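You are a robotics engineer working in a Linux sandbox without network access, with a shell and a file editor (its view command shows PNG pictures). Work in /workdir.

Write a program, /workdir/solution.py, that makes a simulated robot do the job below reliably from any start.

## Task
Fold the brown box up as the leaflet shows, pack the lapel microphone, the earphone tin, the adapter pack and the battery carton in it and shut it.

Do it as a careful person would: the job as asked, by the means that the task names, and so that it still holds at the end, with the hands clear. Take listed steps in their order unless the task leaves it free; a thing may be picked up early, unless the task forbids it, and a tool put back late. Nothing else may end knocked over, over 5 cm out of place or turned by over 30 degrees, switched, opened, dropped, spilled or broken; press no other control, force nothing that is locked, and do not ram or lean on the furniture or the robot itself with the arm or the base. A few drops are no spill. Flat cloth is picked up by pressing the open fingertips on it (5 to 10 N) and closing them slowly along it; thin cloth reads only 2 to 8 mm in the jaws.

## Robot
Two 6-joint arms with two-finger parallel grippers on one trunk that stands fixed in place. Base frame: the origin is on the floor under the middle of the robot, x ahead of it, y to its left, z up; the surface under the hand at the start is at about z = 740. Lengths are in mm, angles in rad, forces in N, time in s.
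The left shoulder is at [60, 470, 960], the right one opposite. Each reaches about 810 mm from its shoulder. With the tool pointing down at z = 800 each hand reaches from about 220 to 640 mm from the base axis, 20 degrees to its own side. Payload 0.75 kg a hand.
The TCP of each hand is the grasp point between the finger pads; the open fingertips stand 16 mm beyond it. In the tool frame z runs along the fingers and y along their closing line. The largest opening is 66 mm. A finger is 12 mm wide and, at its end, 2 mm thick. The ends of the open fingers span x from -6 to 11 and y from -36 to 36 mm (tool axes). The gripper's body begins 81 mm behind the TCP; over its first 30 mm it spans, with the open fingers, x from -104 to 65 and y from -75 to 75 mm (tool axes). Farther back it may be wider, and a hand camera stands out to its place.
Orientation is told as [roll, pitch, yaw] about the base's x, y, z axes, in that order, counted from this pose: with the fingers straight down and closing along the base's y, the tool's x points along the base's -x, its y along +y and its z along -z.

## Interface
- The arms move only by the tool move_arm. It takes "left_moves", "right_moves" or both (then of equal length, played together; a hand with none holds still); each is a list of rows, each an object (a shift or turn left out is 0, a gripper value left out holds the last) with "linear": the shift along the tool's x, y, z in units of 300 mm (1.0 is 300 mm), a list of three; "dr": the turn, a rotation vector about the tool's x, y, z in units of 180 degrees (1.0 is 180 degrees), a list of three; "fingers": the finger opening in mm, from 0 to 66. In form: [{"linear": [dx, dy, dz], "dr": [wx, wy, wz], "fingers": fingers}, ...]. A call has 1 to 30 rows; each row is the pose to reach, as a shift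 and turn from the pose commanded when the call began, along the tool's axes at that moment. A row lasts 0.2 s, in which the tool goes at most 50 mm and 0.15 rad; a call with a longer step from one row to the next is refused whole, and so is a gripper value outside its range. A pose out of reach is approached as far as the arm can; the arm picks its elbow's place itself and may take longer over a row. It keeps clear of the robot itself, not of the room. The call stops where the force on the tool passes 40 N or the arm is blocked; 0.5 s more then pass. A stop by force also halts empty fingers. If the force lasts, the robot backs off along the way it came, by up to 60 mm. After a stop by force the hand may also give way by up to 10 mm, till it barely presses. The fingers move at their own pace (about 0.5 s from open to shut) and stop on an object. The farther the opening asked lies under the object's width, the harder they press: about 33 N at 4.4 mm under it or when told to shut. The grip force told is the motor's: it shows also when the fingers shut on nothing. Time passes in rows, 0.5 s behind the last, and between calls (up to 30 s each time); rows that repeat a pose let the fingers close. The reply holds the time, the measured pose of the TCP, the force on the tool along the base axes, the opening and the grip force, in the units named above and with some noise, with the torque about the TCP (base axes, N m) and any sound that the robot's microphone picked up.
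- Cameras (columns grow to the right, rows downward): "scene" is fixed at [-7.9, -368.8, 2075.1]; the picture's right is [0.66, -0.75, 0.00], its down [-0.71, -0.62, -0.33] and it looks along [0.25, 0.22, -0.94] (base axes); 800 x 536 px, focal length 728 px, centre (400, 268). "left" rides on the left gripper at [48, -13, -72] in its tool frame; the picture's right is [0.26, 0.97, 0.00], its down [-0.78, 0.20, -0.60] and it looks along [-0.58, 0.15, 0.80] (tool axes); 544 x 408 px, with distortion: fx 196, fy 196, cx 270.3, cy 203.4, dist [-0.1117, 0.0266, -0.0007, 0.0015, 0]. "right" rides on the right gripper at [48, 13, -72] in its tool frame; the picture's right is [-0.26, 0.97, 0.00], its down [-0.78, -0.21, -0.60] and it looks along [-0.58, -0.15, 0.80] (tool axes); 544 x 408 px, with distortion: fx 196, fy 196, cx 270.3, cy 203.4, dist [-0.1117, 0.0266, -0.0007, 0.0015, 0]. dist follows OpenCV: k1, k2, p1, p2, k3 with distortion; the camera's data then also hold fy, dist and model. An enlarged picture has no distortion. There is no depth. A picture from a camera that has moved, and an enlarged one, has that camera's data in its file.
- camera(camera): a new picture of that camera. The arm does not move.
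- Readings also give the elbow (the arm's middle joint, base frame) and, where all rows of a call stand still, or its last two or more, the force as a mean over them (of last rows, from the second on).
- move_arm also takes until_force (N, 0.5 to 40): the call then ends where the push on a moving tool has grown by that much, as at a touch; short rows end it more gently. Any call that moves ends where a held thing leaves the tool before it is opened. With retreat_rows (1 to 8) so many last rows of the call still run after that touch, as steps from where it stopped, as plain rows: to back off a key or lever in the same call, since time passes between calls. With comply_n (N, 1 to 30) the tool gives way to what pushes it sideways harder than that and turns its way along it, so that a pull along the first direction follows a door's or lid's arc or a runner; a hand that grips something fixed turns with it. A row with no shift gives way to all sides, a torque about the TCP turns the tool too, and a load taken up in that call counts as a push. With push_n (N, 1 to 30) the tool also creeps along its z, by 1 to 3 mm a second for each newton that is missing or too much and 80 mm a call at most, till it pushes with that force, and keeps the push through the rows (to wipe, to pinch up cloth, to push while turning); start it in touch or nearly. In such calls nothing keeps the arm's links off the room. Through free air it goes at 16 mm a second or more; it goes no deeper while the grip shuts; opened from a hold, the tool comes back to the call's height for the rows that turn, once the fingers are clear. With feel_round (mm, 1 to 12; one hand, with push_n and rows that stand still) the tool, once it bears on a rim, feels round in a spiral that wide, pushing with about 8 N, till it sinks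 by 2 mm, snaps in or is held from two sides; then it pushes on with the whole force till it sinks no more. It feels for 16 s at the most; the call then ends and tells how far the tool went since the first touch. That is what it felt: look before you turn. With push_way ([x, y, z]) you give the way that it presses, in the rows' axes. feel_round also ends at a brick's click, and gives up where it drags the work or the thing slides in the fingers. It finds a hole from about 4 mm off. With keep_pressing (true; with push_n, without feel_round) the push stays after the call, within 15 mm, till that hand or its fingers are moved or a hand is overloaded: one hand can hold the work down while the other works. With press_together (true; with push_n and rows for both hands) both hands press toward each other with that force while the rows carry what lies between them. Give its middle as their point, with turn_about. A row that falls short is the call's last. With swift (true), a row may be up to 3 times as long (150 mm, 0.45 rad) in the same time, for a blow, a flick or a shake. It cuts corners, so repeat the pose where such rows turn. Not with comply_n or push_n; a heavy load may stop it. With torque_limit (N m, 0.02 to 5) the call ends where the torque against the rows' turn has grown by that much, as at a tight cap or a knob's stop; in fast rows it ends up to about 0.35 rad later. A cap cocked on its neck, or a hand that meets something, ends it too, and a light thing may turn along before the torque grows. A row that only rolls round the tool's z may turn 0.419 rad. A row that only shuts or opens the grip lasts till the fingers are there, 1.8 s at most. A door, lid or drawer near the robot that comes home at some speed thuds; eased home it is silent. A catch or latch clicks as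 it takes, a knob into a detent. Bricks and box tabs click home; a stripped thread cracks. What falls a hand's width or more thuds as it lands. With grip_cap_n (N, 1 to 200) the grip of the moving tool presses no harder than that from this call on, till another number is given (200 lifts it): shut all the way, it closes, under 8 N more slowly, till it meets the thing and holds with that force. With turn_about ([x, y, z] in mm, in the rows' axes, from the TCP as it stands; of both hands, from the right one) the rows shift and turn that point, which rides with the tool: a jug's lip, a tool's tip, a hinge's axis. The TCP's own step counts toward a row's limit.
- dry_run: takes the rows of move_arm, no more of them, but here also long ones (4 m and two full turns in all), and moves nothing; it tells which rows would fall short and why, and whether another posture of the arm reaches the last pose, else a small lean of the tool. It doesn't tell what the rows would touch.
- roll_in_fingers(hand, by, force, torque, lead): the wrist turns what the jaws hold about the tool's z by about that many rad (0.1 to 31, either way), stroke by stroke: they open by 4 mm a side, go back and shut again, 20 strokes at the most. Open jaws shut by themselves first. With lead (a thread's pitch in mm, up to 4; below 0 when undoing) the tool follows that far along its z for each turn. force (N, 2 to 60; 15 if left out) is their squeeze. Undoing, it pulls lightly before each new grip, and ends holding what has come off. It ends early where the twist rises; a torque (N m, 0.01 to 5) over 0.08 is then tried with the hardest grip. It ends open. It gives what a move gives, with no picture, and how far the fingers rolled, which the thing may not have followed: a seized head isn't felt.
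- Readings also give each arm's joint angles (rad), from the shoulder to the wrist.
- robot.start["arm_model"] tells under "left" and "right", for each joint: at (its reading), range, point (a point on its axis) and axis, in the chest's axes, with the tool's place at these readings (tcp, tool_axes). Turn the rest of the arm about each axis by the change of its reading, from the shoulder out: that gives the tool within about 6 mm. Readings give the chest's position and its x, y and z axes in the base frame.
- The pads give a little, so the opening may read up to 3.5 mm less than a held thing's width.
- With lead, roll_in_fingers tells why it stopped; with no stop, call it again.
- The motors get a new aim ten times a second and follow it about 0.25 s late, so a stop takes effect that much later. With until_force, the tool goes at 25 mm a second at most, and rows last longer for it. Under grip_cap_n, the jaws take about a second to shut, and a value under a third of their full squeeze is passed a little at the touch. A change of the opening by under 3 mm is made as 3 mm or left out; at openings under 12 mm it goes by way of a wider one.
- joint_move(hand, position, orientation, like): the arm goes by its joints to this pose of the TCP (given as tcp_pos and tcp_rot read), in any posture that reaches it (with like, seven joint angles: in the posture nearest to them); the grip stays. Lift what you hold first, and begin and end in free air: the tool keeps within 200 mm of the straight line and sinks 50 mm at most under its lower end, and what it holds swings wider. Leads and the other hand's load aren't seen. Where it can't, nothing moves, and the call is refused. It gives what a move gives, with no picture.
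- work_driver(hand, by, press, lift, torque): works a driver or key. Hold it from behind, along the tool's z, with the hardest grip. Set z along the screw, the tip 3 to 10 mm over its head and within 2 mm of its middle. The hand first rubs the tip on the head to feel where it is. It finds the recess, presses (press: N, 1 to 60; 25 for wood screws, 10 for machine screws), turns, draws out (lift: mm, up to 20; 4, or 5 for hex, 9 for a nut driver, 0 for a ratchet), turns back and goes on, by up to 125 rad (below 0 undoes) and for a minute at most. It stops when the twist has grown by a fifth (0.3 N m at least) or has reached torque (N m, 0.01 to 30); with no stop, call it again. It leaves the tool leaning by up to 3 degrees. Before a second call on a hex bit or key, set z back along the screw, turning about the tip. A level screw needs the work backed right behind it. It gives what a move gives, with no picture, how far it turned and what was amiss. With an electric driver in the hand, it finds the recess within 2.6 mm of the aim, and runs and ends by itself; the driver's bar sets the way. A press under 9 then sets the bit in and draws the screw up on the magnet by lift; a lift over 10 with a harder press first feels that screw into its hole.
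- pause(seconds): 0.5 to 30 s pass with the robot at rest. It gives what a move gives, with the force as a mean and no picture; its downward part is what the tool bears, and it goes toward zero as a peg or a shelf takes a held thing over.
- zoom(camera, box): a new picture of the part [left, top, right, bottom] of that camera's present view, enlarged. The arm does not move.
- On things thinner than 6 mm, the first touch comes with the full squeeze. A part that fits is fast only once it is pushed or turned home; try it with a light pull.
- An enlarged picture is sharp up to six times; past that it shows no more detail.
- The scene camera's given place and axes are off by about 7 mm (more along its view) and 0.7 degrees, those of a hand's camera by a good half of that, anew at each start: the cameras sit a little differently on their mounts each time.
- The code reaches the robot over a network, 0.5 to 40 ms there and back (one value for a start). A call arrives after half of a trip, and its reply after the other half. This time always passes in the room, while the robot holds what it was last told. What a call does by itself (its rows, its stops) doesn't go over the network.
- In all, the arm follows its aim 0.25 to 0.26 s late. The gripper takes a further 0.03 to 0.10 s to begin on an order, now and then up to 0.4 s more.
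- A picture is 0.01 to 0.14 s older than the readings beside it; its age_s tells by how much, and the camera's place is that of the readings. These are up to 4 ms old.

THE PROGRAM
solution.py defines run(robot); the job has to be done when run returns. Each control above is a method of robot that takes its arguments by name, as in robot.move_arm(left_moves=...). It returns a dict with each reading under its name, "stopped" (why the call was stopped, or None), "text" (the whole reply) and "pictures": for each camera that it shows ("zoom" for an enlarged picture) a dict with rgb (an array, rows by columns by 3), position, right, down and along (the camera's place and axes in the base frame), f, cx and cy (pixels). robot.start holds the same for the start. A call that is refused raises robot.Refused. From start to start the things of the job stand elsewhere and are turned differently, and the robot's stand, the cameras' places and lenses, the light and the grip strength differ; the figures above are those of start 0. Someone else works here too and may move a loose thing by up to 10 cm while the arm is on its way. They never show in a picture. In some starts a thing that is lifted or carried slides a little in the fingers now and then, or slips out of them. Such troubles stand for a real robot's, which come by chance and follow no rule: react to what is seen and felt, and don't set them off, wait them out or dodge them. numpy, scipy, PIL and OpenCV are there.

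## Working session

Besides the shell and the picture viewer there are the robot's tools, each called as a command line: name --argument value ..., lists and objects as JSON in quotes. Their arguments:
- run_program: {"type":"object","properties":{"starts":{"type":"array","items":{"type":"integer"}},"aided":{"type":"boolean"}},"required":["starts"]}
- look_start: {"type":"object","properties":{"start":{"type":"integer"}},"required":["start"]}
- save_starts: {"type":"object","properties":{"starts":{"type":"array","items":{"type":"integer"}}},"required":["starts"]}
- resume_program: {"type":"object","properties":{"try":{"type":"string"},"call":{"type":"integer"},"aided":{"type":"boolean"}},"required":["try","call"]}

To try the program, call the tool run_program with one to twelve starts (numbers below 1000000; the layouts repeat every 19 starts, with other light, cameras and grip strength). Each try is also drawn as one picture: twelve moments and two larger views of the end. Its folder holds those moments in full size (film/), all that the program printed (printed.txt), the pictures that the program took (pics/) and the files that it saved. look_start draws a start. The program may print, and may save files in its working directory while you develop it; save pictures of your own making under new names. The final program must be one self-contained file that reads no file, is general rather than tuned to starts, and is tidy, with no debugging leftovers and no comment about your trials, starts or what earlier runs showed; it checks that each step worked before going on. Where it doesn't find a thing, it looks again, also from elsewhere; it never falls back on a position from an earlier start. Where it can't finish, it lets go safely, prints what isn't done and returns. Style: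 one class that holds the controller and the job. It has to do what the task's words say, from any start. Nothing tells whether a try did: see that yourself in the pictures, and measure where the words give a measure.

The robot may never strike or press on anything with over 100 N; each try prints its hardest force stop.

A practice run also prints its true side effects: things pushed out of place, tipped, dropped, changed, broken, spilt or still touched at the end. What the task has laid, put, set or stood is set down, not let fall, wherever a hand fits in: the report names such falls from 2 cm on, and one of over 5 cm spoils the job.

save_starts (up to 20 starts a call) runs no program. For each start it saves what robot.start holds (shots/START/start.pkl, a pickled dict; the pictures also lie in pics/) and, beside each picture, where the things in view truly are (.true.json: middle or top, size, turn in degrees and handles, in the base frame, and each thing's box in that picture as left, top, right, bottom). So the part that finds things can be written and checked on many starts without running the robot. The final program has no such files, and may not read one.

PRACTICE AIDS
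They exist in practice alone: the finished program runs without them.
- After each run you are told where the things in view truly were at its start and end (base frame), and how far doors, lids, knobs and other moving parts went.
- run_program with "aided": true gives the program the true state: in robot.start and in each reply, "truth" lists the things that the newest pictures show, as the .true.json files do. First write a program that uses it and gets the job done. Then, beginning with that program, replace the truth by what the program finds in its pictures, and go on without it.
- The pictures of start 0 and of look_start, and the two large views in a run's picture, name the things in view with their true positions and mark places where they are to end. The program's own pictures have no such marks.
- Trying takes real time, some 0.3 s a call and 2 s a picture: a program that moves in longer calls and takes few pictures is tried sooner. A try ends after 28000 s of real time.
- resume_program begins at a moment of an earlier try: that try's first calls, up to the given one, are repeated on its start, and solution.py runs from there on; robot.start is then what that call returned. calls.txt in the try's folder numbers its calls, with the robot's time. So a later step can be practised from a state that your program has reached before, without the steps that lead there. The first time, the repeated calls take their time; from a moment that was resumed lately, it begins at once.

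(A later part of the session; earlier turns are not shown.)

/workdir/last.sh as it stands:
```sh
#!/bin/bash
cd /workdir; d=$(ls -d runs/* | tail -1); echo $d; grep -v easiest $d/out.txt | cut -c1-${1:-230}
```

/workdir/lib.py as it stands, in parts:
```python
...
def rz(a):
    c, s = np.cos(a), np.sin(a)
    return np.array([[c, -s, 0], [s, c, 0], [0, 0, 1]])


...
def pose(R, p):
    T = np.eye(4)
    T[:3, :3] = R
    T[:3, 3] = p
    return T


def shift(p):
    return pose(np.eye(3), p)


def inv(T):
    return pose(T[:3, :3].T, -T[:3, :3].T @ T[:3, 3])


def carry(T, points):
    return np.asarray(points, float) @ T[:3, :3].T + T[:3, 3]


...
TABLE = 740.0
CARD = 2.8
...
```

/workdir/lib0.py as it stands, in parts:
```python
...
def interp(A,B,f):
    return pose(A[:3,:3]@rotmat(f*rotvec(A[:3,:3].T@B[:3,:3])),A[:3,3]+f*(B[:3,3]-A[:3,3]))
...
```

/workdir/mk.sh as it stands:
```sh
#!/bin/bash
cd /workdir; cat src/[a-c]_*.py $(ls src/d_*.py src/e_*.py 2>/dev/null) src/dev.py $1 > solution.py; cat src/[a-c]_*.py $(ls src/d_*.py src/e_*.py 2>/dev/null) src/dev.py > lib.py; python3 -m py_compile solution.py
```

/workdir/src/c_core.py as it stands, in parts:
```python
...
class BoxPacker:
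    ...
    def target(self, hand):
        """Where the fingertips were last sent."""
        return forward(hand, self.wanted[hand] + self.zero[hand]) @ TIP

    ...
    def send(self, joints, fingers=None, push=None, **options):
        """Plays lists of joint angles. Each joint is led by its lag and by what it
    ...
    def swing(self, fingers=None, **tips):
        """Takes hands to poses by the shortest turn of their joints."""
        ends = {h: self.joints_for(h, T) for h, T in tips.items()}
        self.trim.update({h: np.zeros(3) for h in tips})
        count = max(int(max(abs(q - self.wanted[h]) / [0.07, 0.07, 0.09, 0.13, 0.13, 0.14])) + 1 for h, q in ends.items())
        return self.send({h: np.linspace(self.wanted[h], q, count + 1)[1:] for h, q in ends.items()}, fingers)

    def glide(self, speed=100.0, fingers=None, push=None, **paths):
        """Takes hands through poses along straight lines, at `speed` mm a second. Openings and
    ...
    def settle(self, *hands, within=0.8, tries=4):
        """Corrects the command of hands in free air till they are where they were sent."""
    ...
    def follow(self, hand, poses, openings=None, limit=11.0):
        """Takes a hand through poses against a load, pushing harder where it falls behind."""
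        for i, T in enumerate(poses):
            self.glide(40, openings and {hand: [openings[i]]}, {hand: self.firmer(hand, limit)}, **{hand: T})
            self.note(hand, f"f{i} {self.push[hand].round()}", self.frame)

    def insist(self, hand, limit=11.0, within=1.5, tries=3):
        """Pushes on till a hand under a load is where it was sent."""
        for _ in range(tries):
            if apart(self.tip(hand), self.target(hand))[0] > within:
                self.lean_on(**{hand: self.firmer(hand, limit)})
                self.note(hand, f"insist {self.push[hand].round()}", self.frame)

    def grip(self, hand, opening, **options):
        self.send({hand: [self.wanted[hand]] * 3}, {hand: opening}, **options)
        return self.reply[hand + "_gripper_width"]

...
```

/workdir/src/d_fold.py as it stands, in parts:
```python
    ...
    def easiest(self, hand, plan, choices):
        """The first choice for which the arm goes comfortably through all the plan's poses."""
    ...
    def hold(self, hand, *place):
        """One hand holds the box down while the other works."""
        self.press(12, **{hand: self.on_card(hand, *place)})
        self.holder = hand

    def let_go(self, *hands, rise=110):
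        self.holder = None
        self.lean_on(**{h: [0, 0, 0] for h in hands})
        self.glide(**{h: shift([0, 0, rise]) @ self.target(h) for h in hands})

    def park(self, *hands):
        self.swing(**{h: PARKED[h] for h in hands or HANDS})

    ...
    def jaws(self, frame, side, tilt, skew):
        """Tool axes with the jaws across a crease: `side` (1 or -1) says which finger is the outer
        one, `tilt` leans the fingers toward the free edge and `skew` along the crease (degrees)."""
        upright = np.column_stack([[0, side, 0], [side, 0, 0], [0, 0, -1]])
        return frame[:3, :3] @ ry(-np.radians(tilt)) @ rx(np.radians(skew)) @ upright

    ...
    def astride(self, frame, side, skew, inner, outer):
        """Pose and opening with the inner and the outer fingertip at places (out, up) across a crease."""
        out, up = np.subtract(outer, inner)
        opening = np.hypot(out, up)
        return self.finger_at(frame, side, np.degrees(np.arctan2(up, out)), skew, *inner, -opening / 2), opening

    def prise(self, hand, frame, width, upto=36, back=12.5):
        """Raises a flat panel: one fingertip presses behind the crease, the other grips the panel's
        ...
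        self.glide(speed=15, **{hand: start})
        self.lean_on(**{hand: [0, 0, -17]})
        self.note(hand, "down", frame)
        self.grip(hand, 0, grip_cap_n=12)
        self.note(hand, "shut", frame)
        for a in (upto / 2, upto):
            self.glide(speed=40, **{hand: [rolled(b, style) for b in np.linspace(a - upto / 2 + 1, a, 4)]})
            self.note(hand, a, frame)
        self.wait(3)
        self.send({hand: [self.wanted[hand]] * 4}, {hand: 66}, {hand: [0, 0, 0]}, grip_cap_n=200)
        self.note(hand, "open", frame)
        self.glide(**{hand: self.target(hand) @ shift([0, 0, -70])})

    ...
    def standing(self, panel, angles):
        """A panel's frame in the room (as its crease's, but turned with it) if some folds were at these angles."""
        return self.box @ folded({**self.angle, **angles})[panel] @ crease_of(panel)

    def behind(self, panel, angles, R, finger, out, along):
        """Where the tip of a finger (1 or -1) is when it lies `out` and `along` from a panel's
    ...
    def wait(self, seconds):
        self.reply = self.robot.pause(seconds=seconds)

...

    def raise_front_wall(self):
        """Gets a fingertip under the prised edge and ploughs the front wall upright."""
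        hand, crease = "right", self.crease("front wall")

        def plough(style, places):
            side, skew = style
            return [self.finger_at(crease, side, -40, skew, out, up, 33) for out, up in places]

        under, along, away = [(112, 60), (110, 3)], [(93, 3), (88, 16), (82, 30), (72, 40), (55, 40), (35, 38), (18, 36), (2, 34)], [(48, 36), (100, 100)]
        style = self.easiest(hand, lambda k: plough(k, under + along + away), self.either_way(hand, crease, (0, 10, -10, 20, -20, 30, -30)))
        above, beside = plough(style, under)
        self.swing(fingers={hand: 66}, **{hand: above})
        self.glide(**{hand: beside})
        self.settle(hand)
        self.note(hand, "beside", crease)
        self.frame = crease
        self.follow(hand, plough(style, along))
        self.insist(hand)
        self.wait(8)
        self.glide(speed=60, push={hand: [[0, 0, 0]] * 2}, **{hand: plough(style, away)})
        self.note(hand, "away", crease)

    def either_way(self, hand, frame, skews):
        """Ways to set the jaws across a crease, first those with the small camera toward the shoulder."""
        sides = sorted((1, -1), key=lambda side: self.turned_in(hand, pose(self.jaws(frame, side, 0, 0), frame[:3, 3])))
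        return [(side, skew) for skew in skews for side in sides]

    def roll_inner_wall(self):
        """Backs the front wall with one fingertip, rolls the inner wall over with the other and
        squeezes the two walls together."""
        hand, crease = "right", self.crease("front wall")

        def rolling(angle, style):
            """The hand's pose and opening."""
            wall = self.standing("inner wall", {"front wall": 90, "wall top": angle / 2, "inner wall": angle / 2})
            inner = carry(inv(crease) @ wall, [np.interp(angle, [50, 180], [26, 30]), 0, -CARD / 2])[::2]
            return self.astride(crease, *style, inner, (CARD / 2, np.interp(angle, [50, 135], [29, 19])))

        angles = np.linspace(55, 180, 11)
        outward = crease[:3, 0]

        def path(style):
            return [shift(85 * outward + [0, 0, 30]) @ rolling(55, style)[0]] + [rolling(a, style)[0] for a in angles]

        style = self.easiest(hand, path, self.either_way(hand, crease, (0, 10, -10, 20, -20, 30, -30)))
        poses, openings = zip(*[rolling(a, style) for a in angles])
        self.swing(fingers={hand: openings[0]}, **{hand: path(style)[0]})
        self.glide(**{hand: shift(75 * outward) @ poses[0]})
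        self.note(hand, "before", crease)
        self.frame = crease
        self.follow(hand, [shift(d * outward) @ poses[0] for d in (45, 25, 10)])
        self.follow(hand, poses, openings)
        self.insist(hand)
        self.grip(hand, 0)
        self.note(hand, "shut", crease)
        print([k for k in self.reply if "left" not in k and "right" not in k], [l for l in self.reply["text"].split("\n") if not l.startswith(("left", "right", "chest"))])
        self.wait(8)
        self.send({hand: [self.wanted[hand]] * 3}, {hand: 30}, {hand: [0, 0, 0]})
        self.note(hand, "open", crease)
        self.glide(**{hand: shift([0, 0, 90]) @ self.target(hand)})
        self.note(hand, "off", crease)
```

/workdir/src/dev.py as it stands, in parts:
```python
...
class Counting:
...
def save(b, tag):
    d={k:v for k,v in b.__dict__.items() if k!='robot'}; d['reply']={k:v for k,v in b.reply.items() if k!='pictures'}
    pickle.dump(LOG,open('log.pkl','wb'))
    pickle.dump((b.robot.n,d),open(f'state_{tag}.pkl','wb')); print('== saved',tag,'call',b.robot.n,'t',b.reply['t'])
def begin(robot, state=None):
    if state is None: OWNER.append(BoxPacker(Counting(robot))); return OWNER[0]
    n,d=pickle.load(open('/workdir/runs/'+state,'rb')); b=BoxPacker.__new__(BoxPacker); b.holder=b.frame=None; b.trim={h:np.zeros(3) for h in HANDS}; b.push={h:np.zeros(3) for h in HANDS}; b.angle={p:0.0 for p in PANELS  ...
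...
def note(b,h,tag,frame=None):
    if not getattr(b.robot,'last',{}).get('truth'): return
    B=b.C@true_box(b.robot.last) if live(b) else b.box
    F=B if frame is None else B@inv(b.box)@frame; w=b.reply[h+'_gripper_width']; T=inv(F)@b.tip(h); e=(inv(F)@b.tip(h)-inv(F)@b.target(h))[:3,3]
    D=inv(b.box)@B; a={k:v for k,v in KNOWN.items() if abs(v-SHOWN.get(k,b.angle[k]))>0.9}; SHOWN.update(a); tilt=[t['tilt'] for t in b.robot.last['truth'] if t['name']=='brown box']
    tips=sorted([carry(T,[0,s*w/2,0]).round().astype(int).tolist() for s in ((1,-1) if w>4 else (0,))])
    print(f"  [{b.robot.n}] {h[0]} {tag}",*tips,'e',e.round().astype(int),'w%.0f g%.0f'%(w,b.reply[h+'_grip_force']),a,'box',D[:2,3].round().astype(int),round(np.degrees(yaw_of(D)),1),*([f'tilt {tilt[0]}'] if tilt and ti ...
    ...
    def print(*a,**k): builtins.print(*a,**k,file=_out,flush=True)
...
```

resume_program --try "018_start14" --call 197 --aided true

```text
start 14: the program ran to its end; ended at 500 s after 66 calls; force stops 1, the hardest at 46 N; side effects: none; picture: runs/021_start14/film.png
truly, at the start (base frame, mm): brown box middle [427.0, 28.0, 741.0], turned -6.0 degrees; lapel microphone middle [560.0, -266.0, 754.0], turned -80.0 degrees; brown box inside top [427.0, 30.0, 743.0], turned -6.0 degrees; earphone tin middle [480.0, -276.0, 754.0], turned -83.0 degrees; adapter pack middle [405.0, -284.0, 754.0], turned -86.0 degrees; battery carton middle [339.0, -292.0, 753.0], turned -79.0 degrees; goods tray middle [453.0, -279.0, 745.0], turned -83.0 degrees; brown box left side middle [307.0, 42.0, 741.0], turned to 0.0 degrees (shut 90.0, open 0.0); brown box left front ear middle [294.0, -75.0, 741.0], turned to -0.0 degrees (shut 90.0, open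 0.0); brown box front wall middle [414.0, -87.0, 741.0], turned to -0.0 degrees (shut 90.0, open 0.0); brown box inner wall middle [408.0, -142.0, 741.0], turned to 0.0 degrees (shut 90.0, open 0.0); brown box wall top middle [411.0, -115.0, 741.0], turned to -0.0 degrees (shut 90.0, open 0.0); brown box left back ear middle [320.0, 157.0, 741.0], turned to 0.0 degrees (shut 90.0, open 0.0); brown box back wall middle [440.0, 144.0, 741.0], turned to -0.0 degrees (shut 90.0, open 0.0); brown box right side middle [548.0, 14.0, 741.0], turned to 0.0 degrees (shut 90.0, open 0.0); brown box right front ear middle [534.0, -102.0, 741.0], turned to -0.0 degrees (shut 90.0, open 0.0)
truly, at the end (base frame, mm): brown box middle [449.0, 88.0, 741.0], turned 1.0 degrees; lapel microphone middle [560.0, -266.0, 754.0], turned -80.0 degrees; brown box inside top [449.0, 90.0, 743.0], turned 1.0 degrees; earphone tin middle [480.0, -276.0, 754.0], turned -83.0 degrees; adapter pack middle [405.0, -284.0, 754.0], turned -86.0 degrees; battery carton middle [339.0, -292.0, 753.0], turned -79.0 degrees; brown box lid flap middle [443.0, 422.0, 742.0], turned to 0.3 degrees (shut 90.0, open 0.0); brown box left lid wing middle [334.0, 317.0, 742.0], turned to 0.5 degrees (shut 90.0, open 0.0); brown box lid middle [445.0, 315.0, 742.0], turned to -0.0 degrees (shut 90.0, open 0.0); goods tray middle [453.0, -279.0, 745.0], turned -83.0 degrees; brown box right lid wing middle [556.0, 321.0, 742.0], turned to 0.5 degrees (shut 90.0, open 0.0); brown box left back ear middle [376.0, 178.0, 768.0], turned to 83.7 degrees (shut 90.0, open 0.0); brown box back wall middle [447.0, 204.0, 742.0], turned to 0.0 degrees (shut 90.0, open 0.0)
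truly, parts that move: brown box left side turns from 90 (shut) to 0 (open) degrees: 0 at the start, 0 to 88.3 on the way, 85.8 at the end; brown box left front ear turns from 90 (shut) to 0 (open) degrees: -0 at the start, -0 to 91.5 on the way, 84.4 at the end; brown box front wall turns from 90 (shut) to 0 (open) degrees: -0 at the start, -0.3 to 90.6 on the way, 51.4 at the end; brown box inner wall turns from 90 (shut) to 0 (open) degrees: 0 at the start, -1.4 to 26.7 on the way, 10.2 at the end; brown box wall top turns from 90 (shut) to 0 (open) degrees: -0 at the start, -4.1 to 23.7 on the way, 8.5 at the end; brown box left back ear turns from 90 (shut) to 0 (open) degrees: 0 at the start, 0 to 83.9 on the way, 83.7 at the end; brown box back wall turns from 90 (shut) to 0 (open) degrees: -0 at the start, -0 to 0.2 on the way, 0 at the end; brown box right side turns from 90 (shut) to 0 (open) degrees: 0 at the start, 0 to 78.1 on the way, 77.2 at the end
```

```bash
cd /workdir; ./last.sh 250
```

```text
runs/021_start14
  [210] r down [-5, 1, 0] [61, 1, -2] e [-1  0 -1] w66 g0 {} box [0 0] -0.1
  [211] r shut [-4, 1, 1] [53, 0, -2] e [-4  0 -1] w58 g10 {} box [0 0] -0.1
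  [212] r 17.5 [-5, 1, 3] [43, 1, 14] e [ 0 -5  0] w49 g13 {'wall top': 6.9, 'inner wall': 10.8} box [0 0] -0.1
  [213] r 35 [-7, 0, 5] [36, 0, 29] e [ 0 -4  1] w49 g11 {'wall top': 9.4, 'inner wall': 25.7} box [0 0] -0.0
STOP stopped in row 2 (right hand): the force on the tool passed its limit at 46 N (the readings are from after the stop); the commanded pose is now the measured one []
  [215] r open [-8, 2, 7] [40, 1, 35] e [0 0 0] w56 g0 {'near side': 88.3, 'front wall': 1.6, 'wall top': 0.6, 'inner wall': 9.0} box [ 0 -1] 0.1
== saved prised call 216 t 424.0
  [222] r beside [56, 12, 47] [105, 14, 4] e [0 1 1] w66 g0 {'front wall': 0.1, 'wall top': -0.7} box [-4 -4] -2.6
  [223] r f0 [ 0.  0. -1.] [45, 15, 46] [95, 16, 3] e [6 4 0] w66 g2 {'front wall': 1.1, 'wall top': 0.7, 'inner wall': 10.4} box [-4 -4] -2.5
  [224] r f1 [ 0.  3. -2.] [35, 11, 57] [85, 13, 14] e [ 1  2 -2] w66 g1 {'front wall': 6.7, 'wall top': 4.1, 'inner wall': 14.3} box [-4 -4] -2.4
  [225] r f2 [-1.  2. -0.] [28, 10, 72] [78, 12, 30] e [0 1 0] w66 g1 {'front wall': 13.5, 'wall top': 7.2, 'inner wall': 17.4} box [-4 -4] -2.4
  [226] r f3 [-2.  1.  0.] [20, 11, 81] [71, 12, 38] e [ 3  2 -2] w66 g0 {'front wall': 18.4, 'wall top': 9.4, 'inner wall': 20.1} box [-4 -4] -2.4
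  [227] r f4 [-2.  2.  1.] [6, 12, 84] [56, 13, 41] e [5 3 2] w66 g1 {'front wall': 30.3, 'wall top': 7.7, 'inner wall': 17.9} box [-4 -4] -2.4
  [228] r f5 [-1.  6. -2.] [-15, 12, 85] [35, 12, 41] e [4 5 4] w66 g1 {'near front ear': 85.2, 'front wall': 49.3, 'wall top': 2.4, 'inner wall': 11.5} box [-3 -3] -2.1
  [229] r f6 [-1.  8. -4.] [-34, 4, 77] [16, 5, 34] e [ 0  0 -2] w66 g1 {'near side': 87.0, 'near front ear': 86.7, 'far front ear': 82.5, 'front wall': 64.7, 'wall top': 1.0} box [-2 -2] -1.6
  [230] r f7 [-2.  7. -2.] [-51, 4, 79] [-1, 5, 36] e [-1  1  2] w66 g1 {'near front ear': 90.7, 'far front ear': 90.3, 'front wall': 90.5} box [-2 -2] -1.6
  [231] r insist [-2.  7. -3.] [-51, 4, 79] [-1, 5, 36] e [-1  1  2] w66 g2 {} box [-2 -2] -1.6
  [232] r insist [-2.  7. -4.] [-51, 3, 75] [0, 4, 32] e [ 0  0 -2] w66 g1 {} box [-2 -2] -1.6
  [233] r insist [-2.  6. -3.] [-51, 3, 74] [-1, 4, 32] e [ 0 -1 -2] w66 g1 {} box [-2 -2] -1.6
  [235] r away [48, 5, 144] [97, 6, 101] e [ 0 -1  1] w66 g0 {'near front ear': 84.7, 'far front ear': 81.1, 'front wall': 51.3} box [-2 -2] -1.6
== saved raised call 235 t 454.3
  [237] r before [50, 10, 76] [75, 10, 33] e [-1 -1  4] w50 g0 {'front wall': 46.3, 'inner wall': 10.3} box [-1 -2] -1.5
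  [238] r f0 [ 3.  3. -4.] [21, 11, 71] [46, 11, 28] e [ 1  1 -2] w50 g0 {} box [-1 -2] -1.5
  [239] r f1 [ 1.  1. -2.] [2, 10, 70] [27, 10, 27] e [ 1  0 -2] w50 g0 {} box [-1 -2] -1.5
  [240] r f2 [ 1.  1. -1.] [-8, 13, 71] [18, 13, 29] e [ 7  4 -1] w50 g0 {'front wall': 59.4} box [-1 -2] -1.5
  [241] r f0 [ 3.  7. -3.] [-18, 16, 71] [7, 16, 29] e [ 6  7 -1] w50 g4 {'near side': 85.9, 'near front ear': 88.1, 'far front ear': 86.3, 'front wall': 77.9, 'wall top': -4.1, 'inner wall': -0.0} box [-1 -2] -1.5
  [242] r f1 [ 1.  7. -3.] [-25, 14, 67] [5, 15, 27] e [4 6 0] w49 g1 {'front wall': 80.7, 'wall top': -1.4, 'inner wall': -1.0} box [-1 -2] -1.5
  [243] r f2 [-1.  7. -2.] [-29, 14, 63] [3, 15, 28] e [3 6 1] w47 g2 {'near front ear': 89.0, 'far front ear': 88.2, 'front wall': 84.9} box [-1 -2] -1.5
  [244] r f3 [-3.  6. -1.] [-32, 10, 56] [1, 10, 26] e [1 1 1] w45 g2 {'far front ear': 89.2, 'front wall': 88.6} box [-2 -2] -1.6
  [245] r f4 [-2.  7. -2.] [-32, 9, 51] [0, 10, 27] e [1 1 2] w40 g2 {'near front ear': 90.1, 'front wall': 90.5} box [-1 -2] -1.5
  [246] r f5 [-2.  8. -4.] [-33, 9, 46] [0, 10, 25] e [0 1 3] w39 g2 {} box [-1 -2] -1.5
  [247] r f6 [-1.  9. -5.] [-30, 9, 38] [0, 10, 23] e [0 1 1] w33 g5 {'wall top': -0.1, 'inner wall': 0.9} box [-1 -2] -1.5
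  [248] r f7 [-1.  9. -5.] [-29, 10, 35] [0, 11, 24] e [-1  2  3] w30 g11 {'near front ear': 91.3, 'far front ear': 90.6, 'wall top': 2.7, 'inner wall': 3.7} box [-1 -2] -1.6
  [249] r f8 [-1.  9. -6.] [-25, 10, 32] [-1, 12, 26] e [-1  2  6] w25 g19 {'wall top': 4.0, 'inner wall': 6.2} box [-1 -2] -1.8
  [250] r f9 [-1.  8. -8.] [-23, 10, 30] [-1, 12, 27] e [-3  2  7] w22 g25 {'wall top': 6.9, 'inner wall': 10.1} box [-1 -2] -1.8
  [251] r f10 [-2.  6. -9.] [-20, 10, 27] [0, 12, 27] e [-4  2  6] w21 g26 {'near front ear': 89.8, 'wall top': 10.7, 'inner wall': 15.1} box [-1 -2] -1.8
  [252] r insist [ -3.   4. -10.] [-20, 10, 27] [0, 12, 27] e [-4  2  6] w20 g25 {} box [-1 -2] -1.8
  [253] r insist [ -4.   2. -10.] [-19, 10, 27] [0, 12, 27] e [-4  2  6] w20 g23 {'front wall': 89.5, 'inner wall': 16.5} box [-1 -2] -1.8
  [254] r insist [ -4.  -0. -10.] [-19, 10, 27] [1, 12, 27] e [-3  2  6] w20 g23 {'far front ear': 89.3} box [-1 -2] -1.9
  [255] r shut [-19, 10, 27] [1, 12, 27] e [-3  2  6] w20 g23 {'front wall': 88.5} box [-1 -2] -1.9
['stopped', 'text', 't', 'chest position', 'chest axes', 'stops so far', 'truth', 'pictures'] ['t: 481.1', 'stops so far: 1, the hardest at 46 N']
  [257] r open [-23, 8, 19] [8, 9, 19] e [-2 -1 -2] w31 g2 {'near front ear': 88.6, 'far front ear': 87.5, 'front wall': 82.4, 'wall top': 23.7, 'inner wall': 26.7} box [-1 -2] -2.4
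  [258] r off [-21, 8, 115] [9, 10, 115] e [-1 -1  4] w30 g0 {'near front ear': 84.5, 'far front ear': 81.1, 'front wall': 51.6, 'wall top': 8.5, 'inner wall': 10.2} box [-1 -2] -2.1
SEE 263 wall [447.  88.] 0.6 {'front wall': 51.4, 'wall top': 8.5, 'inner wall': 10.2, 'near side': 85.8, 'near front ear': 84.4, 'near back ear': 83.7, 'far side': 77.2, 'far front ear': 81.1, 'far back ear': 86.1}
== saved wall call 263 t 499.6
```

```bash
cd /workdir; python3 - <<'EOF'
s=open('src/d_fold.py').read()
s=s.replace('''        self.send({hand: [self.wanted[hand]] * 4}, {hand: 66}, {hand: [0, 0, 0]}, grip_cap_n=200)
''','''        loose = min(self.reply[hand + "_gripper_width"] + 7, 66)
        self.send({hand: [self.wanted[hand]] * 2}, {hand: loose}, {hand: [[0, 0, -5], [0, 0, 0]]}, grip_cap_n=200)
''')
i=s.index('    def roll_inner_wall('); j=s.index('        self.follow(hand, poses, openings)')
s=s[:i]+'''    def roll_inner_wall(self):
        """Backs the front wall with one fingertip, rolls the inner wall over with the other and
        squeezes the two walls together."""
        hand, crease = "right", self.crease("front wall")

        def on_inner_wall(front, curl):
            wall = self.standing("inner wall", {"front wall": front, "wall top": curl / 2, "inner wall": curl / 2})
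            return carry(inv(crease) @ wall, [np.interp(curl, [50, 180], [25, 30]), 0, -CARD / 2])[::2]

        def rolling(curl, style):
            """The hand's pose and opening."""
            return self.astride(crease, *style, on_inner_wall(90, curl), (CARD / 2, np.interp(curl, [50, 135], [29, 19])))

        def coming(f, style, gap=0.0):
            """On the way from the wall as it rests (f is 0) to the start of the roll (1)."""
            rest = np.array([self.angle["front wall"], min(self.angle["wall top"] + self.angle["inner wall"], 55)])
            out, up = on_inner_wall(*(rest + f * ([90, 55] - rest))) - on_inner_wall(90, 55)
            return shift(crease[:3, :3] @ [out + gap, 0, up]) @ rolling(55, style)[0]

        curls = np.linspace(55, 180, 11)
        style = self.easiest(hand, lambda k: [coming(0, k, 25)] + [rolling(a, k)[0] for a in curls],
                             self.either_way(hand, crease, (0, 10, -10, 20, -20, 30, -30)))
        poses, openings = zip(*[rolling(a, style) for a in curls])
        self.swing(fingers={hand: openings[0]}, **{hand: shift([0, 0, 50]) @ coming(0, style, 40)})
        self.glide(**{hand: coming(0, style, 25)})
        self.note(hand, "before", crease)
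        self.frame = crease
        self.follow(hand, [coming(f, style) for f in (0, 0.35, 0.7)])
'''+s[j:]
open('src/d_fold.py','w').write(s)
s=open('src/c_core.py').read()
s=s.replace("within=1.5, tries=3","within=2.5, tries=3")
open('src/c_core.py','w').write(s)
EOF
cat > e10.py <<'EOF'
def run(robot):
    b=begin(robot,'021_start14/state_raised.pkl'); b.angle.update({'front wall':51.3,'inner wall':11})
    b.box=b.box@pose(rz(np.radians(-1.6)),[-2,-2,0])
    b.roll_inner_wall()
    b.let_go('left'); b.park(); b.see('wall'); save(b,'wall')
EOF
./mk.sh e10.py; python3 mock.py e10.py
```

```text
RESUME 021_start14 235
  easiest right (-1, 20) -2.7
['stopped', 'text', 't'] ['']
MOCK {'right q5': (10.7, 10), 'right lim': (11.7, 18), 'right table': (19.9, (2, 'rail')), 'r inner wall/cam': (0.3, 6), 'r inner wall/rail': (-1.8, 11)}
```

resume_program --try "021_start14" --call 235 --aided true

```text
start 14: the program ran to its end; ended at 497 s after 28 calls; force stops 1, the hardest at 46 N; side effects: none; picture: runs/022_start14/film.png
truly, at the start (base frame, mm): brown box middle [427.0, 28.0, 741.0], turned -6.0 degrees; lapel microphone middle [560.0, -266.0, 754.0], turned -80.0 degrees; brown box inside top [427.0, 30.0, 743.0], turned -6.0 degrees; earphone tin middle [480.0, -276.0, 754.0], turned -83.0 degrees; adapter pack middle [405.0, -284.0, 754.0], turned -86.0 degrees; battery carton middle [339.0, -292.0, 753.0], turned -79.0 degrees; goods tray middle [453.0, -279.0, 745.0], turned -83.0 degrees; brown box left side middle [307.0, 42.0, 741.0], turned to 0.0 degrees (shut 90.0, open 0.0); brown box left front ear middle [294.0, -75.0, 741.0], turned to -0.0 degrees (shut 90.0, open 0.0); brown box front wall middle [414.0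, -87.0, 741.0], turned to -0.0 degrees (shut 90.0, open 0.0); brown box inner wall middle [408.0, -142.0, 741.0], turned to 0.0 degrees (shut 90.0, open 0.0); brown box wall top middle [411.0, -115.0, 741.0], turned to -0.0 degrees (shut 90.0, open 0.0); brown box left back ear middle [320.0, 157.0, 741.0], turned to 0.0 degrees (shut 90.0, open 0.0); brown box back wall middle [440.0, 144.0, 741.0], turned to -0.0 degrees (shut 90.0, open 0.0); brown box right side middle [548.0, 14.0, 741.0], turned to 0.0 degrees (shut 90.0, open 0.0); brown box right front ear middle [534.0, -102.0, 741.0], turned to -0.0 degrees (shut 90.0, open 0.0)
truly, at the end (base frame, mm): brown box middle [449.0, 87.0, 742.0], turned 2.0 degrees; lapel microphone middle [560.0, -266.0, 754.0], turned -80.0 degrees; brown box inside top [449.0, 89.0, 743.0], turned 2.0 degrees; earphone tin middle [480.0, -276.0, 754.0], turned -83.0 degrees; adapter pack middle [405.0, -284.0, 754.0], turned -86.0 degrees; battery carton middle [339.0, -292.0, 753.0], turned -79.0 degrees; brown box lid flap middle [439.0, 421.0, 742.0], turned to 0.3 degrees (shut 90.0, open 0.0); brown box left lid wing middle [331.0, 315.0, 742.0], turned to 0.5 degrees (shut 90.0, open 0.0); brown box lid middle [442.0, 315.0, 741.0], turned to 0.0 degrees (shut 90.0, open 0.0); goods tray middle [453.0, -279.0, 745.0], turned -83.0 degrees; brown box right lid wing middle [553.0, 321.0, 742.0], turned to 0.5 degrees (shut 90.0, open 0.0); brown box left back ear middle [373.0, 177.0, 770.0], turned to 83.7 degrees (shut 90.0, open 0.0); brown box back wall middle [445.0, 204.0, 742.0], turned to -0.0 degrees (shut 90.0, open 0.0)
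truly, parts that move: brown box left side turns from 90 (shut) to 0 (open) degrees: 0 at the start, 0 to 88.3 on the way, 80.8 at the end; brown box left front ear turns from 90 (shut) to 0 (open) degrees: -0 at the start, -0 to 150.4 on the way, 89.5 at the end; brown box front wall turns from 90 (shut) to 0 (open) degrees: -0 at the start, -0.3 to 102.6 on the way, 58.8 at the end; brown box inner wall turns from 90 (shut) to 0 (open) degrees: 0 at the start, 0 to 26 on the way, 11.5 at the end; brown box wall top turns from 90 (shut) to 0 (open) degrees: -0 at the start, -0.7 to 80.6 on the way, 41.5 at the end; brown box left back ear turns from 90 (shut) to 0 (open) degrees: 0 at the start, 0 to 83.9 on the way, 83.7 at the end; brown box back wall turns from 90 (shut) to 0 (open) degrees: -0 at the start, -0 to 0.2 on the way, -0 at the end; brown box right side turns from 90 (shut) to 0 (open) degrees: 0 at the start, 0 to 80.3 on the way, 80.2 at the end
```

```bash
cd /workdir; ./last.sh 250
```

```text
runs/022_start14
  [237] r before [74, 5, 69] [98, 4, 27] e [ 0 -1  3] w48 g0 {'wall top': 1.0} box [0 0] -0.0
  [238] r f0 [ 3.  3. -3.] [49, 6, 65] [73, 6, 23] e [ 0  1 -1] w48 g0 {} box [0 0] -0.0
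  [239] r f1 [ 1.  1. -2.] [29, 7, 74] [53, 6, 32] e [ 4  1 -3] w48 g0 {'front wall': 67.1, 'far front ear': 83.1, 'near front ear': 86.7} box [0 0] -0.0
  [240] r f2 [ 2.  3. -1.] [0, 6, 79] [24, 6, 37] e [1 1 1] w48 g0 {'wall top': 2.2, 'near side': 86.1, 'front wall': 87.4, 'far front ear': 88.9, 'near front ear': 89.3} box [0 0] -0.0
  [241] r f0 [ 3.  5. -3.] [-17, 12, 72] [7, 11, 30] e [4 7 0] w48 g0 {'inner wall': 22.7, 'wall top': 16.2, 'near side': 82.4, 'front wall': 93.2, 'far front ear': 104.1, 'near front ear': 119.2} box [0 0] -0.0
  [242] r f1 [ 1.  5. -2.] [-22, 12, 70] [6, 11, 31] e [4 7 3] w48 g0 {'near side': 76.5, 'far side': 76.5, 'front wall': 96.8, 'far front ear': 128.5, 'near front ear': 129.0} box [0 0] -0.0
  [243] r f2 [-0.  6. -3.] [-28, 12, 69] [2, 11, 34] e [1 7 7] w46 g0 {'wall top': 18.3, 'near side': 72.2, 'far side': 74.2, 'front wall': 100.7, 'far front ear': 144.7, 'near front ear': 138.5} box [0 0] -0.0
  [244] r f3 [-2.  6. -6.] [-31, 12, 66] [2, 11, 34] e [-1  6 10] w46 g1 {'inner wall': 24.1, 'wall top': 23.6, 'far side': 72.7, 'front wall': 102.0, 'far front ear': 145.8, 'near front ear': 141.8} box [0 0] -0.0
  [245] r f4 [-2.  6. -9.] [-35, 10, 56] [-1, 9, 29] e [-3  4  6] w43 g3 {'wall top': 44.4, 'far side': 71.2, 'far front ear': 144.0} box [0 0] -0.0
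  [246] r f5 [-5.  2. -9.] [-35, 10, 56] [-2, 9, 34] e [-4  4 12] w40 g4 {} box [0 0] -0.0
  [247] r f6 [ -4.   1. -10.] [-35, 10, 56] [-4, 9, 38] e [-6  5 18] w35 g4 {'inner wall': 23.2, 'wall top': 46.4, 'near front ear': 143.4} box [0 0] -0.0
  [248] r f7 [ -2.   2. -11.] [-35, 10, 56] [-8, 10, 44] e [-10   5  24] w30 g4 {'wall top': 48.0, 'far front ear': 144.9, 'near front ear': 144.6} box [0 0] -0.0
  [249] r f8 [ -0.   1. -11.] [-35, 10, 56] [-9, 10, 47] e [-13   5  28] w27 g12 {'inner wall': 22.2} box [0 0] -0.0
  [250] r f9 [  1.   1. -11.] [-32, 11, 55] [-12, 11, 51] e [-15   6  31] w20 g9 {'inner wall': 20.9, 'wall top': 50.3, 'far side': 72.6, 'far front ear': 146.2, 'near front ear': 145.9} box [0 0] -0.0
  [251] r f10 [  1.   0. -11.] [-28, 11, 55] [-17, 11, 55] e [-19   6  34] w11 g3 {'inner wall': 17.3, 'wall top': 53.6, 'near front ear': 147.2} box [0 0] -0.0
  [252] r insist [ -0.  -2. -11.] [-28, 11, 55] [-17, 11, 54] e [-19   5  34] w11 g3 {'far front ear': 147.3} box [0 0] -0.0
  [253] r insist [ -1.  -3. -11.] [-28, 11, 55] [-17, 11, 54] e [-19   6  34] w11 g4 {'inner wall': 15.6, 'wall top': 55.7, 'near front ear': 148.3} box [0 0] -0.0
  [254] r insist [ -1.  -3. -11.] [-28, 11, 55] [-17, 11, 54] e [-19   6  34] w11 g4 {} box [0 0] -0.0
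  [255] r shut [-23, 10, 55] e [-19   5  34] w0 g14 {'wall top': 64.2, 'near side': 75.7, 'far side': 75.5, 'front wall': 96.3, 'near front ear': 146.4} box [0 0] -0.0
['stopped', 'text', 't', 'chest position', 'chest axes', 'stops so far', 'truth', 'pictures'] ['t: 478.7', 'stops so far: 1, the hardest at 46 N']
  [257] r open [-37, 10, 56] [-9, 10, 54] e [-19   5  34] w28 g0 {'inner wall': 12.2, 'wall top': 80.6, 'near side': 80.7, 'far side': 80.3, 'front wall': 84.6, 'far front ear': 143.0, 'near front ear': 141.8} box [ 0 -1] -0.0
  [258] r off [-20, 4, 115] [10, 4, 115] e [-1 -1  4] w30 g0 {'wall top': 41.5, 'front wall': 59.0, 'far front ear': 89.6, 'near front ear': 89.5} box [ 0 -1] -0.0
SEE 263 wall [447.  87.] 1.4 {'front wall': 58.8, 'wall top': 41.5, 'inner wall': 11.5, 'near side': 80.8, 'near front ear': 89.5, 'near back ear': 83.7, 'far side': 80.2, 'far front ear': 89.6, 'far back ear': 86.1}
== saved wall call 263 t 496.8
```

```bash
cd /workdir; python3 - <<'EOF'
s=open('src/d_fold.py').read()
i=s.index('        def on_inner_wall('); j=s.index('        curls = np.linspace')
s=s[:i]+'''        def outside(panel, front, curl, out, gap=0.0):
            wall = self.standing(panel, {"front wall": front, "wall top": curl / 2, "inner wall": curl / 2})
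            return carry(inv(crease) @ wall, [out, 0, -CARD / 2 - gap])[::2]

        def rolling(curl, style):
            """The hand's pose and opening. The front wall stays short of upright till the ears are covered."""
            front, out, gap = (np.interp(curl, [55, 90, 120, 150, 180], v) for v in
                               ([68, 75, 81, 86, 90], [44, 30, 26, 23, 19], [10, 1, 0, 0, 0]))
            return self.astride(crease, *style, outside("inner wall", front, curl, 30), outside("front wall", front, curl, out, gap))

        def coming(f, style, gap=0.0):
            """On the way from the wall as it rests (f is 0) to the start of the roll (1)."""
            rest = np.array([self.angle["front wall"], min(self.angle["wall top"] + self.angle["inner wall"], 55)])
            out, up = outside("inner wall", *(rest + f * ([68, 55] - rest)), 30) - outside("inner wall", 68, 55, 30)
            return shift(crease[:3, :3] @ [out + gap, 0, up]) @ rolling(55, style)[0]

'''+s[j:]
s=s.replace("(18, 36), (2, 34)]","(20, 36), (6, 34)]").replace("        self.insist(hand)\n        self.wait(8)\n        self.glide(speed=60, push={hand: [[0","        self.wait(3)\n        self.glide(speed=60, push={hand: [[0")
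open('src/d_fold.py','w').write(s)
EOF
./mk.sh e10.py; python3 mock.py e10.py
```

```text
RESUME 021_start14 235
  easiest right (-1, 20) -2.9
['stopped', 'text', 't'] ['']
MOCK {'right q5': (10.9, 10), 'right lim': (11.7, 18), 'r inner wall/cam': (2.8, 7), 'r inner wall/rail': (3.5, 11)}
```

resume_program --try "021_start14" --call 235 --aided true

```text
start 14: the program ran to its end; ended at 497 s after 28 calls; force stops 0; side effects: none; picture: runs/023_start14/film.png
truly, at the start (base frame, mm): brown box middle [427.0, 28.0, 741.0], turned -6.0 degrees; lapel microphone middle [560.0, -266.0, 754.0], turned -80.0 degrees; brown box inside top [427.0, 30.0, 743.0], turned -6.0 degrees; earphone tin middle [480.0, -276.0, 754.0], turned -83.0 degrees; adapter pack middle [405.0, -284.0, 754.0], turned -86.0 degrees; battery carton middle [339.0, -292.0, 753.0], turned -79.0 degrees; goods tray middle [453.0, -279.0, 745.0], turned -83.0 degrees; brown box left side middle [307.0, 42.0, 741.0], turned to 0.0 degrees (shut 90.0, open 0.0); brown box left front ear middle [294.0, -75.0, 741.0], turned to -0.0 degrees (shut 90.0, open 0.0); brown box front wall middle [414.0, -87.0, 741.0], turned to -0.0 degrees (shut 90.0, open 0.0); brown box inner wall middle [408.0, -142.0, 741.0], turned to 0.0 degrees (shut 90.0, open 0.0); brown box wall top middle [411.0, -115.0, 741.0], turned to -0.0 degrees (shut 90.0, open 0.0); brown box left back ear middle [320.0, 157.0, 741.0], turned to 0.0 degrees (shut 90.0, open 0.0); brown box back wall middle [440.0, 144.0, 741.0], turned to -0.0 degrees (shut 90.0, open 0.0); brown box right side middle [548.0, 14.0, 741.0], turned to 0.0 degrees (shut 90.0, open 0.0); brown box right front ear middle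 [534.0, -102.0, 741.0], turned to -0.0 degrees (shut 90.0, open 0.0)
truly, at the end (base frame, mm): brown box middle [449.0, 87.0, 741.0], turned 2.0 degrees; lapel microphone middle [560.0, -266.0, 754.0], turned -80.0 degrees; brown box inside top [449.0, 89.0, 743.0], turned 2.0 degrees; earphone tin middle [480.0, -276.0, 754.0], turned -83.0 degrees; adapter pack middle [405.0, -284.0, 754.0], turned -86.0 degrees; battery carton middle [339.0, -292.0, 753.0], turned -79.0 degrees; brown box lid flap middle [440.0, 421.0, 742.0], turned to 0.3 degrees (shut 90.0, open 0.0); brown box left lid wing middle [331.0, 314.0, 742.0], turned to 0.5 degrees (shut 90.0, open 0.0); brown box lid middle [443.0, 314.0, 741.0], turned to -0.0 degrees (shut 90.0, open 0.0); goods tray middle [453.0, -279.0, 745.0], turned -83.0 degrees; brown box right lid wing middle [554.0, 321.0, 742.0], turned to 0.5 degrees (shut 90.0, open 0.0); brown box left back ear middle [377.0, 176.0, 766.0], turned to 83.7 degrees (shut 90.0, open 0.0); brown box back wall middle [446.0, 203.0, 741.0], turned to 0.0 degrees (shut 90.0, open 0.0)
truly, parts that move: brown box left side turns from 90 (shut) to 0 (open) degrees: 0 at the start, 0 to 91.4 on the way, 89.9 at the end; brown box left front ear turns from 90 (shut) to 0 (open) degrees: -0 at the start, -0 to -0 on the way, -0 at the end; brown box front wall turns from 90 (shut) to 0 (open) degrees: -0 at the start, -0 to 96.1 on the way, 54.8 at the end; brown box inner wall turns from 90 (shut) to 0 (open) degrees: 0 at the start, 0 to 23.8 on the way, 11.4 at the end; brown box wall top turns from 90 (shut) to 0 (open) degrees: -0 at the start, -0 to 91.9 on the way, 50.8 at the end; brown box left back ear turns from 90 (shut)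 to 0 (open) degrees: 0 at the start, 0 to 83.7 on the way, 83.7 at the end; brown box back wall turns from 90 (shut) to 0 (open) degrees: -0 at the start, -0 to 0.1 on the way, 0 at the end; brown box right side turns from 90 (shut) to 0 (open) degrees: 0 at the start, 0 to 91.6 on the way, 81.9 at the end
```

```bash
cd /workdir; ./last.sh 250
```

```text
runs/023_start14
  [237] r before [77, 4, 74] [101, 4, 32] e [ 0 -1  3] w48 g0 {'wall top': 1.0} box [0 0] -0.1
  [238] r f0 [ 3.  3. -4.] [51, 7, 70] [76, 6, 28] e [ 0  1 -1] w48 g0 {} box [0 0] -0.1
  [239] r f1 [ 2.  2. -2.] [39, 7, 75] [63, 7, 33] e [ 4  2 -3] w48 g0 {'front wall': 60.7} box [0 0] -0.1
  [240] r f2 [ 1.  3. -1.] [20, 6, 83] [44, 6, 41] e [2 1 2] w48 g0 {'near side': 86.1, 'front wall': 73.8, 'far front ear': 85.1} box [0 0] -0.1
  [241] r f0 [ 3.  5. -3.] [4, 6, 79] [28, 6, 38] e [0 1 0] w48 g0 {'wall top': 2.0, 'front wall': 84.6, 'far front ear': 88.1} box [0 0] -0.1
  [242] r f1 [ 3.  5. -3.] [-4, 9, 74] [24, 8, 34] e [ 2  3 -1] w48 g0 {'inner wall': 11.9, 'front wall': 90.5, 'far front ear': 90.5} box [ 0 -1] -0.1
  [243] r f2 [ 1.  4. -2.] [-10, 13, 72] [20, 12, 34] e [4 7 2] w48 g0 {'inner wall': 19.2, 'wall top': 10.8, 'far front ear': 92.5} box [0 0] -0.1
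  [244] r f3 [-1.  4. -2.] [-17, 13, 68] [13, 12, 35] e [3 7 6] w44 g0 {'inner wall': 22.9, 'wall top': 20.0, 'near side': 82.0, 'front wall': 93.3, 'far front ear': 104.6} box [0 0] -0.1
  [245] r f4 [-2.  5. -4.] [-24, 12, 62] [8, 11, 35] e [-1  7  7] w42 g1 {'wall top': 37.1, 'near side': 77.8, 'far side': 76.7, 'front wall': 95.7, 'far front ear': 121.6} box [0 0] -0.1
  [246] r f5 [-5.  3. -6.] [-26, 13, 58] [6, 11, 38] e [ 0  7 11] w38 g2 {'inner wall': 23.8, 'wall top': 48.4, 'far front ear': 119.5} box [ 0 -1] -0.1
  [247] r f6 [-4.  4. -9.] [-27, 13, 57] [3, 12, 44] e [-2  7 18] w32 g0 {'inner wall': 22.2, 'wall top': 51.2, 'far front ear': 128.0} box [0 0] -0.1
  [248] r f7 [ -1.   5. -10.] [-27, 13, 57] [-2, 13, 49] e [-5  8 24] w26 g0 {'wall top': 52.7, 'far front ear': 126.0} box [0 0] -0.1
  [249] r f8 [  1.   4. -10.] [-27, 12, 57] [-6, 12, 54] e [-8  8 30] w22 g0 {'wall top': 53.7} box [1 0] 0.0
  [250] r f9 [  2.   3. -10.] [-27, 12, 57] [-11, 12, 56] e [-13   8  34] w16 g0 {'inner wall': 21.0, 'far side': 77.9} box [1 0] 0.0
  [251] r f10 [  1.   2. -11.] [-26, 12, 57] [-16, 12, 57] e [-17   7  36] w11 g2 {'wall top': 55.9, 'near side': 78.9} box [1 0] 0.0
  [252] r insist [  1.  -0. -11.] [-26, 12, 57] [-16, 12, 56] e [-17   7  36] w11 g2 {'far side': 78.9} box [1 0] 0.0
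  [253] r insist [  0.  -1. -11.] [-26, 12, 57] [-16, 12, 56] e [-17   7  35] w10 g2 {'wall top': 57.5} box [1 0] 0.0
  [254] r insist [ -0.  -2. -11.] [-26, 12, 56] [-16, 12, 56] e [-18   7  35] w10 g2 {'near side': 80.0, 'far front ear': 127.0} box [1 0] 0.0
  [255] r shut [-20, 12, 51] e [-16   7  30] w0 g18 {'inner wall': 17.1, 'wall top': 81.9, 'near side': 91.1, 'far side': 91.6, 'front wall': 88.1, 'far front ear': 123.0} box [0 0] -0.1
['stopped', 'text', 't', 'chest position', 'chest axes', 'stops so far', 'truth', 'pictures'] ['t: 478.5', 'stops so far: 1, the hardest at 46 N']
  [257] r open [-36, 11, 53] [-7, 12, 51] e [-18   6  31] w29 g0 {'inner wall': 16.1, 'wall top': 91.9, 'front wall': 73.5, 'far front ear': 89.0} box [0 0] -0.1
  [258] r off [-19, 4, 115] [11, 4, 114] e [-1 -1  4] w30 g0 {'inner wall': 11.4, 'wall top': 50.8, 'near side': 89.9, 'far side': 82.0, 'front wall': 54.9, 'far front ear': 82.0} box [0 0] -0.1
SEE 263 wall [447.  87.] 1.3 {'front wall': 54.8, 'wall top': 50.8, 'inner wall': 11.4, 'near side': 89.9, 'near front ear': 84.3, 'near back ear': 83.7, 'far side': 81.9, 'far front ear': 81.9, 'far back ear': 86.1}
== saved wall call 263 t 496.6
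```

```bash
cd /workdir; python3 - <<'EOF'
s=open('src/d_fold.py').read()
i=s.index('    def raise_front_wall('); j=s.index('    def either_way(')
s=s[:i]+s[j:]
i=s.index('    def roll_inner_wall(')
s=s[:i]+'''    def roll_front_wall(self):
        """One fingertip curls the prised inner wall, takes the front wall up with it and rolls it over
        the ears; the other backs the front wall, and the two squeeze the tabs home."""
        hand, crease = "right", self.crease("front wall")

        def outside(panel, angles, out):
            return carry(inv(crease) @ self.standing(panel, angles), [out, 0, -CARD / 2])[::2]

        def rolling(front, curl, style):
            """The hand's pose and opening."""
            side, skew = style
            angles = {"front wall": front, "wall top": curl / 2, "inner wall": curl / 2}
            if curl >= 90:
                return self.astride(crease, side, skew, outside("inner wall", angles, np.interp(curl, [90, 180], [35, 31])),
                                    outside("front wall", angles, np.interp(curl, [90, 180], [30, 18])))
            R = self.jaws(crease, side, -42, skew)
            overlap = min(11, outside("inner wall", angles, 46)[1] - 4)
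            inner = self.behind("inner wall", angles, R, -side, 46 - overlap * np.cos(np.radians(max(72 - front - curl, 0))), 0)
            opening = np.clip(1.5 * (inner[2] - TABLE - 25), 0, 50)
            return pose(R, inner) @ shift([0, side * opening / 2, 0]), opening

        rest = np.array([self.angle["front wall"], self.angle["wall top"] + self.angle["inner wall"]])
        stages = [rest] + [np.maximum(rest, stage) for stage in
                           [(4, 32), (7, 46), (12, 60), (20, 74), (35, 79), (50, 82), (63, 86), (74, 90),
                            (78, 105), (81, 120), (84, 135), (86, 150), (88, 165), (90, 180)] if sum(stage) > rest.sum() + 8]
        style = self.easiest(hand, lambda k: [rolling(*stage, k)[0] for stage in stages], self.either_way(hand, crease, (0, 10, -10, 20, -20, 30, -30)))
        poses, openings = zip(*[rolling(*stage, style) for stage in stages])
        beside = shift(12 * crease[:3, 0]) @ poses[0]
        self.swing(fingers={hand: openings[0]}, **{hand: shift(20 * crease[:3, 0] + [0, 0, 60]) @ beside})
        self.glide(**{hand: shift([0, 0, 4]) @ beside})
        self.glide(speed=15, **{hand: beside})
        self.settle(hand)
        self.note(hand, "before", crease)
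        self.frame = crease
        self.follow(hand, poses, openings)
        self.insist(hand)
        self.grip(hand, 0)
        self.note(hand, "shut", crease)
        print([k for k in self.reply if "left" not in k and "right" not in k], [l for l in self.reply["text"].split("\\n") if not l.startswith(("left", "right", "chest"))])
        self.wait(8)
        self.send({hand: [self.wanted[hand]] * 3}, {hand: 30}, {hand: [0, 0, 0]})
        self.note(hand, "open", crease)
        self.glide(**{hand: shift([0, 0, 90]) @ self.target(hand)})
        self.note(hand, "off", crease)
'''
open('src/d_fold.py','w').write(s)
EOF
cat > e10.py <<'EOF'
def run(robot):
    b=begin(robot,'018_start14/state_back.pkl'); b.angle.update({'near side':87,'far side':78.1,'near front ear':84.3,'far front ear':81})
    b.hold('left',0,48,35,-82)
    b.prise('right',b.crease('inner wall',26),45.9,upto=42,back=3); save(b,'prised')
    b.angle.update({'inner wall':KNOWN.get('inner wall',14),'wall top':KNOWN.get('wall top',1)})
    b.roll_front_wall()
    b.let_go('left'); b.park(); b.see('wall'); save(b,'wall')
EOF
./mk.sh e10.py; python3 mock.py e10.py
```

```text
RESUME 018_start14 197
  easiest right (1, 0, 40) -3.2
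  easiest right (-1, 20) -0.0
['stopped', 'text', 't'] ['']
MOCK {'right q5': (13.0, 29), 'right lim': (3.7, 14), 'right table': (6.7, (20, 'rail')), 'r near front ear/rail': (-5.1, 13), 'r near front ear/body': (5.2, 13), 'r near side/rail': (6.9, 16)}
```

```bash
cd /workdir; sed -i 's/upto=42,back=3/upto=36,back=1.5/' e10.py; sed -i 's/side, -42, skew/side, -38, skew/; s/max(72 - front/max(75 - front/' src/d_fold.py; ./mk.sh e10.py; python3 mock.py e10.py
```

```text
RESUME 018_start14 197
  easiest right (-1, 0, 40) 0.0
  easiest right (-1, 20) -0.6
['stopped', 'text', 't'] ['']
MOCK {'right q5': (13.0, 27), 'right lim': (6.9, 13), 'right table': (13.2, (17, 'rail')), 'r near front ear/rail': (-0.9, 12), 'r near side/rail': (8.0, 15)}
```

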